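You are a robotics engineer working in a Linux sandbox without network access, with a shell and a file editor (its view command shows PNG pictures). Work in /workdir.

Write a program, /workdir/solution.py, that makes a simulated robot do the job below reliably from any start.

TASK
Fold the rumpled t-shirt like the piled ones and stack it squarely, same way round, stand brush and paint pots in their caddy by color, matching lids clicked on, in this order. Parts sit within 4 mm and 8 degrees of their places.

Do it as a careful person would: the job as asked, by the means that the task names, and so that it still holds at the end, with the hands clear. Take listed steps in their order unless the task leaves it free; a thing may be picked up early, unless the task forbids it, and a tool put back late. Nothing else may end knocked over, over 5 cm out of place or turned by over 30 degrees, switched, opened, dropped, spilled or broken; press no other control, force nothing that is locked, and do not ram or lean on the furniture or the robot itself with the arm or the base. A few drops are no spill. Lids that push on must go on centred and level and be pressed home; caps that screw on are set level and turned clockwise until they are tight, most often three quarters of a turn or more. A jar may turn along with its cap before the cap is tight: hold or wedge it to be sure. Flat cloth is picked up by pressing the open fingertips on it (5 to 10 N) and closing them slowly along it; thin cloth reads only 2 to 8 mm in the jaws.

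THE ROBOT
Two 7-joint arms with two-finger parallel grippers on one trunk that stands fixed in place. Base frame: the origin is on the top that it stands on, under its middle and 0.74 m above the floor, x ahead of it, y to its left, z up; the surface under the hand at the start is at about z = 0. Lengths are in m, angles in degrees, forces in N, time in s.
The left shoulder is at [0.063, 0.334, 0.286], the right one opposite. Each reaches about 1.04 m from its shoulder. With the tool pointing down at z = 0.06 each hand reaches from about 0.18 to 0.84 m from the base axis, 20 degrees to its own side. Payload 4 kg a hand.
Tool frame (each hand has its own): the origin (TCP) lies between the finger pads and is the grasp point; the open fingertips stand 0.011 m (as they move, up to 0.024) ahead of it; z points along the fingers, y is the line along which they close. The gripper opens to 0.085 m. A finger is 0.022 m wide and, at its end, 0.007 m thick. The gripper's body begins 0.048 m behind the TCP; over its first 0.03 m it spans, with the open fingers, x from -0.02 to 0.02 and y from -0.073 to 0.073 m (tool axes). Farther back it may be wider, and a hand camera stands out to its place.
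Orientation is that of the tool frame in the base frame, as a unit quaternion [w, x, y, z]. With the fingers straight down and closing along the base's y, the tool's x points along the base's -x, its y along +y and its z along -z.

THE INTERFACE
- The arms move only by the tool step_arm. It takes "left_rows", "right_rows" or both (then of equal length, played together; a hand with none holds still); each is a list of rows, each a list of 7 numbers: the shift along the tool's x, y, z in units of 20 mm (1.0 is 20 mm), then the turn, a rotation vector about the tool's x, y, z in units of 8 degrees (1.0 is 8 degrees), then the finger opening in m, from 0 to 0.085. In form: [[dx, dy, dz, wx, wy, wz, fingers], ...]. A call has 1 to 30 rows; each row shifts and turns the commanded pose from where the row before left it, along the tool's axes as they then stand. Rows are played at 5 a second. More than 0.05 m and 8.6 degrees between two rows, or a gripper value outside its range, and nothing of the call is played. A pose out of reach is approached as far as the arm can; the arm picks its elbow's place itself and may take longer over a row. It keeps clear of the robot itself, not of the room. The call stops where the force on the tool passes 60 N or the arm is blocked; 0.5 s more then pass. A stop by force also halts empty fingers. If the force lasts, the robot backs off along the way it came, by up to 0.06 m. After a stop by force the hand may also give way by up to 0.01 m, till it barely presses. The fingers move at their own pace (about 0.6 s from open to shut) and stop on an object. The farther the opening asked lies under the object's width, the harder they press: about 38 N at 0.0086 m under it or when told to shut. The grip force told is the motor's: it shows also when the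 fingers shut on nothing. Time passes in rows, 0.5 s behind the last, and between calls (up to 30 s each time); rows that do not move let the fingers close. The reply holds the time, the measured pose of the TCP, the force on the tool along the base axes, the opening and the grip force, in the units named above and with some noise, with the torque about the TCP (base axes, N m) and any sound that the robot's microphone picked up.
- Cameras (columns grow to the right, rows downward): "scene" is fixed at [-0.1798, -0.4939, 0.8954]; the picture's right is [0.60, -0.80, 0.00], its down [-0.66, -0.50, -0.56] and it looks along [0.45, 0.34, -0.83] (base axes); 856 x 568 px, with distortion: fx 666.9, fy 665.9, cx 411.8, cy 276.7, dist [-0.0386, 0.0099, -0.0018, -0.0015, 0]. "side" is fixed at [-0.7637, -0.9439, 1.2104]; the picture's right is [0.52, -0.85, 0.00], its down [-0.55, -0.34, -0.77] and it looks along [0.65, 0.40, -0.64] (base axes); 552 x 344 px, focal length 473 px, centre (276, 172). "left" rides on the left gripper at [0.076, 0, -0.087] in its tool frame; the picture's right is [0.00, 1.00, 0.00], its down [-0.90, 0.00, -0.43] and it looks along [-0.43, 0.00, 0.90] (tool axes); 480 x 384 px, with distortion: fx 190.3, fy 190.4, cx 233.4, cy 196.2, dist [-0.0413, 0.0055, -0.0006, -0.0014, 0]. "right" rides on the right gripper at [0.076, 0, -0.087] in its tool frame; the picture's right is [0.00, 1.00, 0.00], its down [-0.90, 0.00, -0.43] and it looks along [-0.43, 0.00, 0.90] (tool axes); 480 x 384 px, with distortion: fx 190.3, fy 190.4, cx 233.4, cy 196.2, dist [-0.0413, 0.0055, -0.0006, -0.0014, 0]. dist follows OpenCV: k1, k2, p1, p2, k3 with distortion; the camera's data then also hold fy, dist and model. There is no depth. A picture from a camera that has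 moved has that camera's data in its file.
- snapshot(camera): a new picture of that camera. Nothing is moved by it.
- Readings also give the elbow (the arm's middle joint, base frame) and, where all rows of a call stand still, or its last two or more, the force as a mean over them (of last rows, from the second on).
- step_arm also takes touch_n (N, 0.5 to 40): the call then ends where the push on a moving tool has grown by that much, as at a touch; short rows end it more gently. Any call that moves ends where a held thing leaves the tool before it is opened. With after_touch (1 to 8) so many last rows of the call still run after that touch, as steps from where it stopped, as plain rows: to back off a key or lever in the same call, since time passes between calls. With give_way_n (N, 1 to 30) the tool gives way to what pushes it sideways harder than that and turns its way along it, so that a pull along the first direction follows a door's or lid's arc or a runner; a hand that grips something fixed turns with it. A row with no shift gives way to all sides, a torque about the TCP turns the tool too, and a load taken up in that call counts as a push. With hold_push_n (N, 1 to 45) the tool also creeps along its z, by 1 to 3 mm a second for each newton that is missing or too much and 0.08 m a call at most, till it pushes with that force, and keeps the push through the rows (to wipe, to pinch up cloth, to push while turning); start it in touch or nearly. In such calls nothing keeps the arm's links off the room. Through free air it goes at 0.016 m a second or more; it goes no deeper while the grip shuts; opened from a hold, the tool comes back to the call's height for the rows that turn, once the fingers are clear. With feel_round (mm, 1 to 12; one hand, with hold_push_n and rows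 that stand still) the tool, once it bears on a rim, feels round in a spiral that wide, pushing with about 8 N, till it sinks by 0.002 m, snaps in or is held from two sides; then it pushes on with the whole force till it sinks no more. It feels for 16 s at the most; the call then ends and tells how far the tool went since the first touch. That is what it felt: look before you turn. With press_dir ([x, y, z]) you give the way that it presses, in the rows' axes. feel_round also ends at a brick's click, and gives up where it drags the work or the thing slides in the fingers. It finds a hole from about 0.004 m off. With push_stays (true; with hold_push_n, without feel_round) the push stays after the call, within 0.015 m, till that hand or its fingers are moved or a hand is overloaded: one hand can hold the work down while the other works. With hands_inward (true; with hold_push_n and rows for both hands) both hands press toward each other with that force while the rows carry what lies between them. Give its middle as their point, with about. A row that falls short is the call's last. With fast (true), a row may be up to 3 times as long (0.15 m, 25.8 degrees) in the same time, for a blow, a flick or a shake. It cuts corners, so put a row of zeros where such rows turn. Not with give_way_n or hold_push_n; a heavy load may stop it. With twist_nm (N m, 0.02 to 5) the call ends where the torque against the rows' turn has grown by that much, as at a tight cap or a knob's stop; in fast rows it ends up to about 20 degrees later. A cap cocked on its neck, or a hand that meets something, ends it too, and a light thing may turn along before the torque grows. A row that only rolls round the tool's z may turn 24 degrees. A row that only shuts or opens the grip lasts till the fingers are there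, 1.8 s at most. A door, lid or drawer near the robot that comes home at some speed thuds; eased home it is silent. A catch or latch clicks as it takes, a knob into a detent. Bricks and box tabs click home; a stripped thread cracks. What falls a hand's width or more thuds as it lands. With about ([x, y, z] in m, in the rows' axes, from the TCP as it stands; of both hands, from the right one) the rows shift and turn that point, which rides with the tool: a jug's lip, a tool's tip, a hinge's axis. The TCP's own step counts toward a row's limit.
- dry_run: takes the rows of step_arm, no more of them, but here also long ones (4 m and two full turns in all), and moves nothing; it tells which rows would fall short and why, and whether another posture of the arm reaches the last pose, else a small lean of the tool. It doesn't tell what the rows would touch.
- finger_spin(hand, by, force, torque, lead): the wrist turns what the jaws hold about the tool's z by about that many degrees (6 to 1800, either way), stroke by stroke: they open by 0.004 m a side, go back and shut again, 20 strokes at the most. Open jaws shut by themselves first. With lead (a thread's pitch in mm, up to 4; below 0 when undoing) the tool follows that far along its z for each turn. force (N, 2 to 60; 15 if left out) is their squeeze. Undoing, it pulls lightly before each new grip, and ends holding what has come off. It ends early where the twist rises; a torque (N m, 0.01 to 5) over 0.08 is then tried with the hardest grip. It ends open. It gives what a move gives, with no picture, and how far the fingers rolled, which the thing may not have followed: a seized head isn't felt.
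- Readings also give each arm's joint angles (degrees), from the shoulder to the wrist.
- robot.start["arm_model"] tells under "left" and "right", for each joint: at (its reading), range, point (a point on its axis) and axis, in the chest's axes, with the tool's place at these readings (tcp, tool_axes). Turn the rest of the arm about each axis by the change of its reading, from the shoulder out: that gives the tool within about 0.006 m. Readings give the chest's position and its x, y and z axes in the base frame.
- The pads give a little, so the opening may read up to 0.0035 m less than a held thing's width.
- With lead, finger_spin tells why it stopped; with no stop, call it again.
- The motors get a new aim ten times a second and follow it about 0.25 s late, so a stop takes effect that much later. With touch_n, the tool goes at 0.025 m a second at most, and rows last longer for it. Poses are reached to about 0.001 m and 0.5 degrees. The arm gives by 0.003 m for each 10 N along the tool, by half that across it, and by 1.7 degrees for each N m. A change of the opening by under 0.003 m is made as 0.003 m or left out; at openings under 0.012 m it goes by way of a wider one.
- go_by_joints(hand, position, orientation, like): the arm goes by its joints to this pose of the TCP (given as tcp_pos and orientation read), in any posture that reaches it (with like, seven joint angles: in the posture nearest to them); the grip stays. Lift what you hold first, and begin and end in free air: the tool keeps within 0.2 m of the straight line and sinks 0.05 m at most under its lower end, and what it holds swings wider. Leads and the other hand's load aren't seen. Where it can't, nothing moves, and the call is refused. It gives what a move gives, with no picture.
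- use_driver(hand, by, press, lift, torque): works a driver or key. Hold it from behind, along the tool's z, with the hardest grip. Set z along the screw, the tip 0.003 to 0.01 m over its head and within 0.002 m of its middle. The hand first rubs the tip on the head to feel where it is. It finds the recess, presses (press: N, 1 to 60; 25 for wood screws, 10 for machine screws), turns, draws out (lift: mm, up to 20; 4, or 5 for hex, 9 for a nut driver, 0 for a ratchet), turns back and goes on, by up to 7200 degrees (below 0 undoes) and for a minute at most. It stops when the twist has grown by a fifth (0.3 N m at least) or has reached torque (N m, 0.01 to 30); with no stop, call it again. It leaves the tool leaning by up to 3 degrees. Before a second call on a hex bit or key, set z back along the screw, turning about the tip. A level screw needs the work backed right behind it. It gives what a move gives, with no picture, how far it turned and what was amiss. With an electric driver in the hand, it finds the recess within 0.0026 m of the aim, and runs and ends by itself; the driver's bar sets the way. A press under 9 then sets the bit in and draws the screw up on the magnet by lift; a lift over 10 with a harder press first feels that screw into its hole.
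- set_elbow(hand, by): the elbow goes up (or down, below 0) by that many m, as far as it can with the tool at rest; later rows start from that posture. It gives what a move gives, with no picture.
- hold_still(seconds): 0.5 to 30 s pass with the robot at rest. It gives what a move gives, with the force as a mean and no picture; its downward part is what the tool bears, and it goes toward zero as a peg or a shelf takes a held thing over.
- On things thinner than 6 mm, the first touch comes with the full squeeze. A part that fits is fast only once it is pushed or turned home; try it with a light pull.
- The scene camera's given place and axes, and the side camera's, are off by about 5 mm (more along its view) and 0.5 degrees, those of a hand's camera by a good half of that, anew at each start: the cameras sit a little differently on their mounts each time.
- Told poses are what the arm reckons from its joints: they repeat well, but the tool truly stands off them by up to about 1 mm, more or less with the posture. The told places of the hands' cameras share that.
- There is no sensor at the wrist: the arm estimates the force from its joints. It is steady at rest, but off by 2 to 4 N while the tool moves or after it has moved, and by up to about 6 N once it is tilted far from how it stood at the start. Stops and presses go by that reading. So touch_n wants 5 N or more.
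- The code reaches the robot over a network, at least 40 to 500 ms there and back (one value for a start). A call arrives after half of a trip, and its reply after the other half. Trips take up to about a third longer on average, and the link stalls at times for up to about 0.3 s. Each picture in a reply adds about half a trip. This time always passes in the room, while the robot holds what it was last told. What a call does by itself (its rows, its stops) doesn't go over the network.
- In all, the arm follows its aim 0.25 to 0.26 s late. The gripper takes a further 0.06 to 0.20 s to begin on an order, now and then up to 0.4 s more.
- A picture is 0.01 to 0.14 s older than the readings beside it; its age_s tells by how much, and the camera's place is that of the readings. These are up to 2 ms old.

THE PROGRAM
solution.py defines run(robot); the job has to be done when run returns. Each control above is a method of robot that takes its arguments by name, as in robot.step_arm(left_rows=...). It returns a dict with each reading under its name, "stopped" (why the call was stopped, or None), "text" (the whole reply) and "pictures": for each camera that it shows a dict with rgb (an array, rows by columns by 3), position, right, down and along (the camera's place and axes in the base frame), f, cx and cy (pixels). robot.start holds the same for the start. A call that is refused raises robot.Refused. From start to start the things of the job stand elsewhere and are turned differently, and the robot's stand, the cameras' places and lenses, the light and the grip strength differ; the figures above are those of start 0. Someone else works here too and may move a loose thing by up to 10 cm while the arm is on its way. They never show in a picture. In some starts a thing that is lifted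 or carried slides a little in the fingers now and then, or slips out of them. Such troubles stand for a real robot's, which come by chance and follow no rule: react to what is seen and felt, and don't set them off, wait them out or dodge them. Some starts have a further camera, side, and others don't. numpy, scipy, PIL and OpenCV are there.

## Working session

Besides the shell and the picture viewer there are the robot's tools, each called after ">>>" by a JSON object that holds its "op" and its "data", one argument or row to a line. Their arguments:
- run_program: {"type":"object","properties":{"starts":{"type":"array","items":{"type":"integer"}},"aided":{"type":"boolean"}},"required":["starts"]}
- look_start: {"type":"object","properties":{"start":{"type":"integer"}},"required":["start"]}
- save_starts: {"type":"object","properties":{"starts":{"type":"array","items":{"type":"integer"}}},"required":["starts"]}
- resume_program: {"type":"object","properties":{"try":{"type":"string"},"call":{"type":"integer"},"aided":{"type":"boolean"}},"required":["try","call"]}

Start 0 reads:
time_s: 0.0
left_tcp_pos: [0.54, -0.0652, 0.2888]
left_orientation: [0.001, 0.0, 1.0, 0.0]
left_wrist_force: [0.0, 0.0, 0.0]
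left_ft_torque: [0.0, 0.0, 0.0]
left_opening: 0.0851
left_gripper_force: 0.1
left_joint angles: [39.7, 46.9, 1.0, 38.5, -0.7, 94.5, 141.0]
left_elbow: [0.3, 0.138, 0.5728]
right_tcp_pos: [0.4123, -0.4729, 0.286]
right_orientation: [0.002, 0.0, 1.0, -0.001]
right_wrist_force: [0.0, 0.0, 0.0]
right_ft_torque: [0.0, 0.0, 0.0]
right_opening: 0.0851
right_gripper_force: 0.1
right_joint angles: [13.0, 13.0, 43.9, 99.0, -9.5, 71.6, -146.8]
right_elbow: [0.1581, -0.315, 0.6949]
chest position: [-0.0001, 0.0002, 0.2858]
chest axes: [[1.0, 0.0, 0.0], [0.0, 1.0, 0.0], [0.0, 0.0, 1.0]]
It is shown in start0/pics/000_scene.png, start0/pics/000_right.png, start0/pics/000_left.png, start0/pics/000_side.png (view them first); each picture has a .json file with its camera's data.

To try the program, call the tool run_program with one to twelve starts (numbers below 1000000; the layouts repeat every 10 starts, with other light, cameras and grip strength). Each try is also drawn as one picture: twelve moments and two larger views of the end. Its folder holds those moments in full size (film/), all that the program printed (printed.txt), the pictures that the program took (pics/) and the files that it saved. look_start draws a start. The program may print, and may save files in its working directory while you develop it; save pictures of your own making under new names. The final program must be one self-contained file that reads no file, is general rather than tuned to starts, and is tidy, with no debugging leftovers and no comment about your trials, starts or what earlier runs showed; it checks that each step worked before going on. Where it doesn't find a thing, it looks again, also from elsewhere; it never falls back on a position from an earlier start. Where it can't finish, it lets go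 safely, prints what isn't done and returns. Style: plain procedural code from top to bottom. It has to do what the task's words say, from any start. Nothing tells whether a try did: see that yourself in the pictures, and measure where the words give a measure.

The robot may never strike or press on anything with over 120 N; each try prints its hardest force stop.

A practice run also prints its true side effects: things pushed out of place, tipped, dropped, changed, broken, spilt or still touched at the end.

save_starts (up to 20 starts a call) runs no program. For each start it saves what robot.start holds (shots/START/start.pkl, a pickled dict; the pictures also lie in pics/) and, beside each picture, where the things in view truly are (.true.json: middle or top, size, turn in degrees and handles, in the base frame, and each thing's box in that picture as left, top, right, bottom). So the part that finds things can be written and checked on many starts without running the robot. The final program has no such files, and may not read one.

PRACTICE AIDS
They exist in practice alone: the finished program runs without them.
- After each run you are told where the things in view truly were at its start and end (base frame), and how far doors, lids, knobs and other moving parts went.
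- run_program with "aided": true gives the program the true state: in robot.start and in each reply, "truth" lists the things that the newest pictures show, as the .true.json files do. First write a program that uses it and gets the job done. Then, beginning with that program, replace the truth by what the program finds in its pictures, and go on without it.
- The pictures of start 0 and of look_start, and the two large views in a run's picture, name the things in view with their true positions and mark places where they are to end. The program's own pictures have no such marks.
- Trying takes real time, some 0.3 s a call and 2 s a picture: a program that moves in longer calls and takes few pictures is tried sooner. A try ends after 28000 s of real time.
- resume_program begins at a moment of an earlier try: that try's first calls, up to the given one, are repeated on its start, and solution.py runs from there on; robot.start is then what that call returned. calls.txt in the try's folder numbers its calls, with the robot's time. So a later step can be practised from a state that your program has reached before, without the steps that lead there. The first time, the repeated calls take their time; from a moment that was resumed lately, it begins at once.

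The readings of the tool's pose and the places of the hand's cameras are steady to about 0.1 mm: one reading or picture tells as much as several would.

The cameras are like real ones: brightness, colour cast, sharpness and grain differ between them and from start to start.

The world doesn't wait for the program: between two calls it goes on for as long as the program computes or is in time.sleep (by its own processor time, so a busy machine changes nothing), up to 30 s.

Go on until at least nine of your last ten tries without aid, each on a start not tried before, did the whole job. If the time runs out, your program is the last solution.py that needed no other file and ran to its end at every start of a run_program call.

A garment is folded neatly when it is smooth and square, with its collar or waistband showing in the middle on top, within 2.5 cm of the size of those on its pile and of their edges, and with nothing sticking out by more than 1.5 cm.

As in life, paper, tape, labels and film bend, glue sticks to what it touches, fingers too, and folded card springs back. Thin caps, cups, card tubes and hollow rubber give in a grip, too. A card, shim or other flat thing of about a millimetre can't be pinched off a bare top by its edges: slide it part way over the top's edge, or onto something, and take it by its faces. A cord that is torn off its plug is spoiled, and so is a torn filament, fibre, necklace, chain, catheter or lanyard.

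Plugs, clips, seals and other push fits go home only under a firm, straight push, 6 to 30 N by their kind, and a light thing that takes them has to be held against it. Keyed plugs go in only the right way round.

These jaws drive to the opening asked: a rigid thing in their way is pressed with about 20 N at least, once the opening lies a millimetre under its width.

```bash
cd /workdir; ls -laR . | head -60; nproc; free -g; python3 -c "import numpy, scipy, cv2, PIL; print(numpy.__version__, scipy.__version__, cv2.__version__, PIL.__version__)"; python3 --version
```

```text
.:
total 16
drwxr-xr-x  4 agent agent 4096 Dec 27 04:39 .
drwxr-xr-x 22 root  root  4096 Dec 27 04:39 ..
drwxr-xr-x  2 agent agent 4096 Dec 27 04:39 pics
drwxr-xr-x  3 agent agent 4096 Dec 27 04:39 start0

./pics:
total 8
drwxr-xr-x 2 agent agent 4096 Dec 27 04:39 .
drwxr-xr-x 4 agent agent 4096 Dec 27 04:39 ..

./start0:
total 12
drwxr-xr-x 3 agent agent 4096 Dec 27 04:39 .
drwxr-xr-x 4 agent agent 4096 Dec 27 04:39 ..
drwxr-xr-x 2 agent agent 4096 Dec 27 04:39 pics

./start0/pics:
total 1408
drwxr-xr-x 2 agent agent   4096 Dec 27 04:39 .
drwxr-xr-x 3 agent agent   4096 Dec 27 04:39 ..
-rw-r--r-- 1 agent agent    277 Jan  1  1970 000_left.json
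-rw-r--r-- 1 agent agent 236524 Jan  1  1970 000_left.png
-rw-r--r-- 1 agent agent    273 Jan  1  1970 000_right.json
-rw-r--r-- 1 agent agent 247817 Jan  1  1970 000_right.png
-rw-r--r-- 1 agent agent    279 Jan  1  1970 000_scene.json
-rw-r--r-- 1 agent agent 614497 Jan  1  1970 000_scene.png
-rw-r--r-- 1 agent agent    198 Jan  1  1970 000_side.json
-rw-r--r-- 1 agent agent 309016 Jan  1  1970 000_side.png
2
               total        used        free      shared  buff/cache   available
Mem:               3           0           3           0           0           3
Swap:              0           0           0
2.3.5 1.16.1 4.12.0 12.3.0
Python 3.13.15
```

View /workdir/start0/pics/000_scene.png

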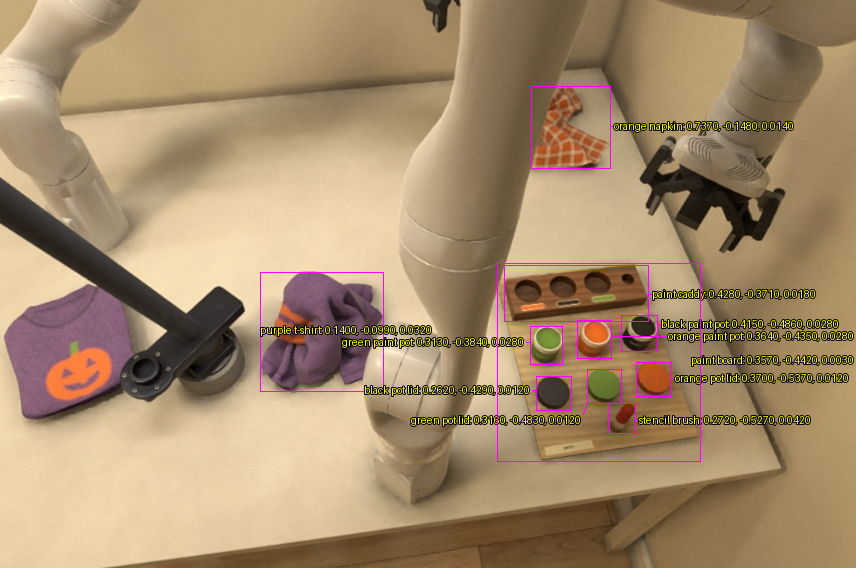

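View /workdir/start0/pics/000_right.png

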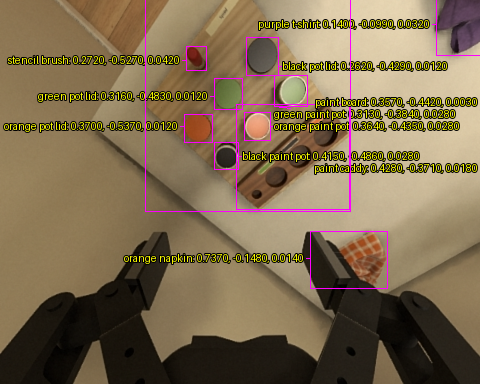

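View /workdir/start0/pics/000_left.png

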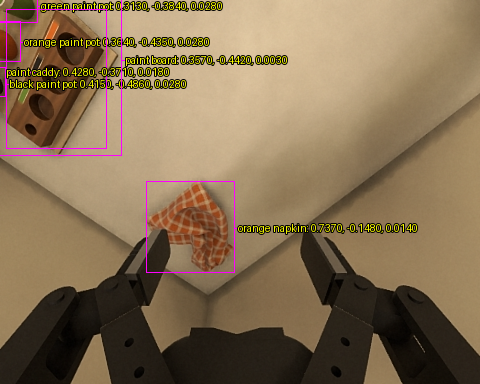

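View /workdir/start0/pics/000_side.png

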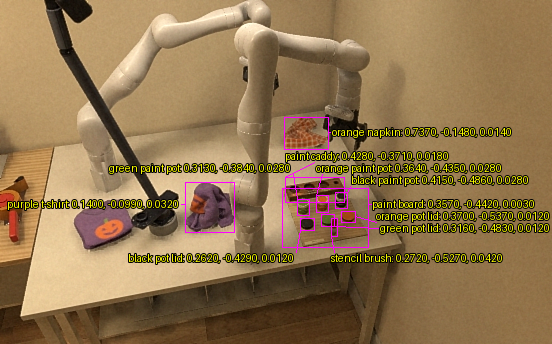

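>>> {"op": "save_starts", "data": {
  "starts": [0,1,2,3,4,5,6,7,8,9,10,11,12,13,14,15,16,17,18,19]
}}

```text
shots/0: start.pkl, pics/000_scene.true.json, pics/000_right.true.json, pics/000_left.true.json, pics/000_side.true.json
shots/1: start.pkl, pics/000_scene.true.json, pics/000_right.true.json, pics/000_left.true.json, pics/000_side.true.json
shots/2: start.pkl, pics/000_scene.true.json, pics/000_right.true.json, pics/000_left.true.json, pics/000_side.true.json
shots/3: start.pkl, pics/000_scene.true.json, pics/000_right.true.json, pics/000_left.true.json, pics/000_side.true.json
shots/4: start.pkl, pics/000_scene.true.json, pics/000_right.true.json, pics/000_left.true.json, pics/000_side.true.json
shots/5: start.pkl, pics/000_scene.true.json, pics/000_right.true.json, pics/000_left.true.json, pics/000_side.true.json
shots/6: start.pkl, pics/000_scene.true.json, pics/000_right.true.json, pics/000_left.true.json, pics/000_side.true.json
shots/7: start.pkl, pics/000_scene.true.json, pics/000_right.true.json, pics/000_left.true.json, pics/000_side.true.json
shots/8: start.pkl, pics/000_scene.true.json, pics/000_right.true.json, pics/000_left.true.json, pics/000_side.true.json
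shots/9: start.pkl, pics/000_scene.true.json, pics/000_right.true.json, pics/000_left.true.json, pics/000_side.true.json
shots/10: start.pkl, pics/000_scene.true.json, pics/000_right.true.json, pics/000_left.true.json, pics/000_side.true.json
shots/11: start.pkl, pics/000_scene.true.json, pics/000_right.true.json, pics/000_left.true.json, pics/000_side.true.json
shots/12: start.pkl, pics/000_scene.true.json, pics/000_right.true.json, pics/000_left.true.json, pics/000_side.true.json
shots/13: start.pkl, pics/000_scene.true.json, pics/000_right.true.json, pics/000_left.true.json, pics/000_side.true.json
shots/14: start.pkl, pics/000_scene.true.json, pics/000_right.true.json, pics/000_left.true.json, pics/000_side.true.json
shots/15: start.pkl, pics/000_scene.true.json, pics/000_right.true.json, pics/000_left.true.json, pics/000_side.true.json
shots/16: start.pkl, pics/000_scene.true.json, pics/000_right.true.json, pics/000_left.true.json, pics/000_side.true.json
shots/17: start.pkl, pics/000_scene.true.json, pics/000_right.true.json, pics/000_left.true.json, pics/000_side.true.json
shots/18: start.pkl, pics/000_scene.true.json, pics/000_right.true.json, pics/000_left.true.json, pics/000_side.true.json
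shots/19: start.pkl, pics/000_scene.true.json, pics/000_right.true.json, pics/000_left.true.json, pics/000_side.true.json
```

```bash
cd /workdir; cat start0/pics/*.json; ls -R shots | head -40
```

```text
{"position": [0.4639, -0.0644, 0.374], "right": [0.0004, 1.0, -0.0007], "down": [0.9012, -0.0001, 0.4333], "along": [0.4333, -0.0009, -0.9012], "f": 190.3, "cx": 233.4, "cy": 196.2, "fy": 190.4, "dist": [-0.0413, 0.0055, -0.0006, -0.0014, 0], "model": "radial", "age_s": 0.019}{"position": [0.3358, -0.4732, 0.3732], "right": [0.0004, 1.0, -0.001], "down": [0.9011, 0.0, 0.4336], "along": [0.4336, -0.0011, -0.9011], "f": 190.3, "cx": 233.4, "cy": 196.2, "fy": 190.4, "dist": [-0.0413, 0.0055, -0.0006, -0.0014, 0], "model": "radial", "age_s": 0.021}{"position": [-0.1798, -0.4939, 0.8954], "right": [0.5999, -0.8001, 0.0], "down": [-0.6623, -0.4966, -0.561], "along": [0.4489, 0.3365, -0.8278], "f": 666.9, "cx": 411.8, "cy": 276.7, "fy": 665.9, "dist": [-0.0386, 0.0099, -0.0018, -0.0015, 0], "model": "radial", "age_s": 0.045}{"position": [-0.7637, -0.9439, 1.2104], "right": [0.5247, -0.8513, 0.0], "down": [-0.545, -0.3359, -0.7682], "along": [0.654, 0.4031, -0.6402], "f": 472.6, "cx": 276.0, "cy": 172.0, "age_s": 0.058}shots:
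0
1
10
11
12
13
14
15
16
17
18
19
2
3
4
5
6
7
8
9

shots/0:
pics
start.pkl

shots/0/pics:
000_left.json
000_left.png
000_left.true.json
000_right.json
000_right.png
000_right.true.json
000_scene.json
000_scene.png
000_scene.true.json
000_side.json
000_side.png
000_side.true.json
```

```bash
cd /workdir; cat shots/0/pics/000_scene.true.json; echo; cat shots/0/pics/000_right.true.json; echo; python3 -c "
import pickle, numpy as np
np.set_printoptions(precision=4, suppress=True)
d=pickle.load(open('shots/0/start.pkl','rb'))
for k,v in d.items():
    if k=='pictures':
        for c,p in v.items(): print(c,{a:(b.shape if a=='rgb' else b) for a,b in p.items()})
    else: print(k,v)
"
```

```text
{"time_s": 0.0, "things": [{"name": "purple t-shirt", "centre": [0.14, -0.099, 0.032], "corners": [[0.132, -0.201, 0.005], [0.248, -0.108, 0.011], [0.156, -0.008, 0.009], [0.038, -0.066, 0.008]], "top_z": 0.115, "own_corners": [[0.094, -0.18, 0.004], [0.162, -0.13, 0.001], [0.242, -0.096, 0.003], [0.052, -0.063, 0.009]], "lies_open": 0.22, "neck": [0.165, -0.012, 0.01], "box": [260, 272, 383, 391]}, {"name": "orange paint pot", "centre": [0.364, -0.435, 0.028], "size": [0.04, 0.04, 0.044], "yaw": -45.0, "tilt": 0, "foot_top_z": [0.006, 0.05], "box": [577, 320, 611, 358]}, {"name": "black paint pot", "centre": [0.415, -0.486, 0.028], "size": [0.04, 0.04, 0.044], "yaw": -45.0, "tilt": 0, "foot_top_z": [0.006, 0.05], "box": [621, 315, 657, 351]}, {"name": "green paint pot", "centre": [0.313, -0.384, 0.028], "size": [0.04, 0.04, 0.044], "yaw": -45.0, "tilt": 0, "foot_top_z": [0.006, 0.05], "box": [530, 326, 562, 364]}, {"name": "stencil brush", "centre": [0.272, -0.527, 0.042], "size": [0.018, 0.018, 0.072], "yaw": -45.0, "tilt": 0, "foot_top_z": [0.006, 0.078], "box": [609, 403, 635, 433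]}, {"name": "orange pot lid", "centre": [0.37, -0.537, 0.012], "size": [0.047, 0.047, 0.012], "yaw": -45.0, "tilt": 0, "foot_top_z": [0.006, 0.018], "box": [636, 362, 671, 396]}, {"name": "black pot lid", "centre": [0.262, -0.429, 0.012], "size": [0.047, 0.047, 0.012], "yaw": -45.0, "tilt": 0, "foot_top_z": [0.006, 0.018], "box": [536, 376, 571, 410]}, {"name": "green pot lid", "centre": [0.316, -0.483, 0.012], "size": [0.047, 0.047, 0.012], "yaw": -45.0, "tilt": 0, "foot_top_z": [0.006, 0.018], "box": [587, 369, 621, 403]}, {"name": "paint caddy", "centre": [0.428, -0.371, 0.018], "size": [0.212, 0.064, 0.024], "yaw": -45.0, "tilt": 0, "foot_top_z": [0.006, 0.03], "box": [504, 265, 648, 321]}, {"name": "paint board", "centre": [0.357, -0.442, 0.003], "size": [0.23, 0.3, 0.006], "yaw": -45.0, "tilt": 0, "foot_top_z": [0.0, 0.006], "box": [497, 263, 700, 461]}, {"name": "orange napkin", "centre": [0.737, -0.148, 0.014], "corners": [[0.702, -0.266, 0.008], [0.837, -0.135, 0.025], [0.782, -0.065, 0.004], [0.604, -0.136, 0.001]], "top_z": 0.043, "own_corners": [[0.801, -0.157, 0.001], [0.782, -0.065, 0.004], [0.633, -0.167, 0.001], [0.773, -0.258, 0.001]], "lies_open": 0.34, "box": [531, 86, 610, 168]}]}
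{"time_s": 0.0, "things": [{"name": "purple t-shirt", "centre": [0.14, -0.099, 0.032], "corners": [[0.132, -0.201, 0.005], [0.248, -0.108, 0.011], [0.156, -0.008, 0.009], [0.038, -0.066, 0.008]], "top_z": 0.115, "own_corners": [[0.094, -0.18, 0.004], [0.162, -0.13, 0.001], [0.242, -0.096, 0.003], [0.052, -0.063, 0.009]], "lies_open": 0.22, "neck": [0.165, -0.012, 0.01], "box": [436, -5, 483, 55]}, {"name": "orange paint pot", "centre": [0.364, -0.435, 0.028], "size": [0.04, 0.04, 0.044], "yaw": -45.0, "tilt": 0, "foot_top_z": [0.006, 0.05], "box": [244, 112, 270, 140]}, {"name": "black paint pot", "centre": [0.415, -0.486, 0.028], "size": [0.04, 0.04, 0.044], "yaw": -45.0, "tilt": 0, "foot_top_z": [0.006, 0.05], "box": [214, 142, 238, 169]}, {"name": "green paint pot", "centre": [0.313, -0.384, 0.028], "size": [0.04, 0.04, 0.044], "yaw": -45.0, "tilt": 0, "foot_top_z": [0.006, 0.05], "box": [274, 75, 307, 106]}, {"name": "stencil brush", "centre": [0.272, -0.527, 0.042], "size": [0.018, 0.018, 0.072], "yaw": -45.0, "tilt": 0, "foot_top_z": [0.006, 0.078], "box": [186, 46, 206, 70]}, {"name": "orange pot lid", "centre": [0.37, -0.537, 0.012], "size": [0.047, 0.047, 0.012], "yaw": -45.0, "tilt": 0, "foot_top_z": [0.006, 0.018], "box": [184, 114, 212, 142]}, {"name": "black pot lid", "centre": [0.262, -0.429, 0.012], "size": [0.047, 0.047, 0.012], "yaw": -45.0, "tilt": 0, "foot_top_z": [0.006, 0.018], "box": [246, 37, 278, 75]}, {"name": "green pot lid", "centre": [0.316, -0.483, 0.012], "size": [0.047, 0.047, 0.012], "yaw": -45.0, "tilt": 0, "foot_top_z": [0.006, 0.018], "box": [214, 78, 242, 109]}, {"name": "paint caddy", "centre": [0.428, -0.371, 0.018], "size": [0.212, 0.064, 0.024], "yaw": -45.0, "tilt": 0, "foot_top_z": [0.006, 0.03], "box": [236, 104, 349, 209]}, {"name":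 "paint board", "centre": [0.357, -0.442, 0.003], "size": [0.23, 0.3, 0.006], "yaw": -45.0, "tilt": 0, "foot_top_z": [0.0, 0.006], "box": [145, -10, 350, 211]}, {"name": "orange napkin", "centre": [0.737, -0.148, 0.014], "corners": [[0.702, -0.266, 0.008], [0.837, -0.135, 0.025], [0.782, -0.065, 0.004], [0.604, -0.136, 0.001]], "top_z": 0.043, "own_corners": [[0.801, -0.157, 0.001], [0.782, -0.065, 0.004], [0.633, -0.167, 0.001], [0.773, -0.258, 0.001]], "lies_open": 0.34, "box": [310, 231, 387, 288]}]}
stopped None
text time_s: 0.0
left_tcp_pos: [0.54, -0.0652, 0.2888]
left_orientation: [0.001, 0.0, 1.0, 0.0]
left_wrist_force: [0.0, 0.0, 0.0]
left_ft_torque: [0.0, 0.0, 0.0]
left_opening: 0.0851
left_gripper_force: 0.1
left_joint angles: [39.7, 46.9, 1.0, 38.5, -0.7, 94.5, 141.0]
left_elbow: [0.3, 0.138, 0.5728]
right_tcp_pos: [0.4123, -0.4729, 0.286]
right_orientation: [0.002, 0.0, 1.0, -0.001]
right_wrist_force: [0.0, 0.0, 0.0]
right_ft_torque: [0.0, 0.0, 0.0]
right_opening: 0.0851
right_gripper_force: 0.1
right_joint angles: [13.0, 13.0, 43.9, 99.0, -9.5, 71.6, -146.8]
right_elbow: [0.1581, -0.315, 0.6949]
chest position: [-0.0001, 0.0002, 0.2858]
chest axes: [[1.0, 0.0, 0.0], [0.0, 1.0, 0.0], [0.0, 0.0, 1.0]]
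time_s 0.0
left_tcp_pos [0.54, -0.0652, 0.2888]
left_orientation [0.001, 0.0, 1.0, 0.0]
left_wrist_force [0.0, 0.0, 0.0]
left_ft_torque [0.0, 0.0, 0.0]
left_opening 0.0851
left_gripper_force 0.1
left_joint angles [39.7, 46.9, 1.0, 38.5, -0.7, 94.5, 141.0]
left_elbow [0.3, 0.138, 0.5728]
right_tcp_pos [0.4123, -0.4729, 0.286]
right_orientation [0.002, 0.0, 1.0, -0.001]
right_wrist_force [0.0, 0.0, 0.0]
right_ft_torque [0.0, 0.0, 0.0]
right_opening 0.0851
right_gripper_force 0.1
right_joint angles [13.0, 13.0, 43.9, 99.0, -9.5, 71.6, -146.8]
right_elbow [0.1581, -0.315, 0.6949]
chest position [-0.0001, 0.0002, 0.2858]
chest axes [[1.0, 0.0, 0.0], [0.0, 1.0, 0.0], [0.0, 0.0, 1.0]]
scene {'position': array([-0.1798, -0.4939,  0.8954]), 'right': array([ 0.5999, -0.8001,  0.    ]), 'down': array([-0.6623, -0.4966, -0.561 ]), 'along': array([ 0.4489,  0.3365, -0.8278]), 'f': 666.9, 'cx': 411.8, 'cy': 276.7, 'fy': 665.9, 'dist': array([-0.0386,  0.0099, -0.0018, -0.0015,  0.    ]), 'model': 'radial', 'age_s': 0.045, 'rgb': (568, 856, 3)}
right {'position': array([ 0.3358, -0.4732,  0.3732]), 'right': array([ 0.0004,  1.    , -0.001 ]), 'down': array([0.9011, 0.    , 0.4336]), 'along': array([ 0.4336, -0.0011, -0.9011]), 'f': 190.3, 'cx': 233.4, 'cy': 196.2, 'fy': 190.4, 'dist': array([-0.0413,  0.0055, -0.0006, -0.0014,  0.    ]), 'model': 'radial', 'age_s': 0.021, 'rgb': (384, 480, 3)}
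left {'position': array([ 0.4639, -0.0644,  0.374 ]), 'right': array([ 0.0004,  1.    , -0.0007]), 'down': array([ 0.9012, -0.0001,  0.4333]), 'along': array([ 0.4333, -0.0009, -0.9012]), 'f': 190.3, 'cx': 233.4, 'cy': 196.2, 'fy': 190.4, 'dist': array([-0.0413,  0.0055, -0.0006, -0.0014,  0.    ]), 'model': 'radial', 'age_s': 0.019, 'rgb': (384, 480, 3)}
side {'position': array([-0.7637, -0.9439,  1.2104]), 'right': array([ 0.5247, -0.8513,  0.    ]), 'down': array([-0.545 , -0.3359, -0.7682]), 'along': array([ 0.654 ,  0.4031, -0.6402]), 'f': 472.6, 'cx': 276.0, 'cy': 172.0, 'age_s': 0.058, 'rgb': (344, 552, 3)}
arm_model {'left': {'at': [39.68, 46.94, 1.01, 38.46, -0.68, 94.47, 140.99], 'range': [[-175.0, 175.0], [-126.0, 126.0], [-175.0, 175.0], [2.0, 145.0], [-175.0, 175.0], [-117.0, 117.0], [-175.0, 175.0]], 'point': [[0.06, 0.33, -0.1283], [0.0634, 0.3341, 0.0], [0.1858, 0.2409, 0.1437], [0.3001, 0.1378, 0.2872], [0.4574, 0.002, 0.3039], [0.5393, -0.0647, 0.3124], [0.5396, -0.0649, 0.1449]], 'axis': [[0.0, 0.0, -1.0], [0.6385, 0.7697, 0.0], [0.5623, -0.4665, 0.6828], [0.6291, 0.7772, 0.0128], [0.7741, -0.628, 0.0803], [0.6299, 0.7767, 0.001], [0.0025, -0.0007, -1.0]], 'slides': [False, False, False, False, False, False, False], 'tcp': [0.54, -0.065, 0.0029], 'tool_axes': [[-1.0, 0.0006, -0.0025], [0.0006, 1.0, -0.0007], [0.0025, -0.0007, -1.0]]}, 'right': {'at': [12.96, 13.02, 43.92, 98.99, -9.51, 71.62, -146.81], 'range': [[-175.0, 175.0], [-126.0, 126.0], [-175.0, 175.0], [2.0, 145.0], [-175.0, 175.0], [-117.0, 117.0], [-175.0, 175.0]], 'point': [[0.06, -0.33, -0.1283], [0.0612, -0.3352, 0.0], [0.1088, -0.3308, 0.205], [0.1582, -0.3148, 0.409], [0.327, -0.4177, 0.3429], [0.4113, -0.4727, 0.3098], [0.4119, -0.4727, 0.1423]], 'axis': [[0.0, 0.0, 1.0], [-0.2243, 0.9745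, 0.0], [-0.2195, -0.0505, -0.9743], [0.4971, 0.8535, -0.1563], [-0.7949, 0.5202, 0.3125], [0.5478, 0.8366, 0.0006], [-0.0029, 0.0012, 1.0]], 'slides': [False, False, False, False, False, False, False], 'tcp': [0.4123, -0.4729, 0.0003], 'tool_axes': [[-1.0, 0.0003, -0.0029], [0.0003, 1.0, -0.0012], [0.0029, -0.0012, -1.0]]}}
```

```bash
cd /workdir; mkdir -p v; python3 -c "
import cv2, numpy as np
ims=[cv2.resize(cv2.imread(f'shots/{i}/pics/000_scene.png'),(856,568)) for i in range(20)]
print([cv2.imread(f'shots/{i}/pics/000_scene.png').shape for i in range(20)])
for k in range(3):
    s=ims[k*4:k*4+4]
    cv2.imwrite(f'v/sc{k}.png',np.vstack([np.hstack(s[:2]),np.hstack(s[2:])]))
"
```

```text
[(568, 856, 3), (568, 856, 3), (568, 856, 3), (568, 856, 3), (568, 856, 3), (568, 856, 3), (568, 856, 3), (568, 856, 3), (568, 856, 3), (568, 856, 3), (568, 856, 3), (568, 856, 3), (568, 856, 3), (568, 856, 3), (568, 856, 3), (568, 856, 3), (568, 856, 3), (568, 856, 3), (568, 856, 3), (568, 856, 3)]
```

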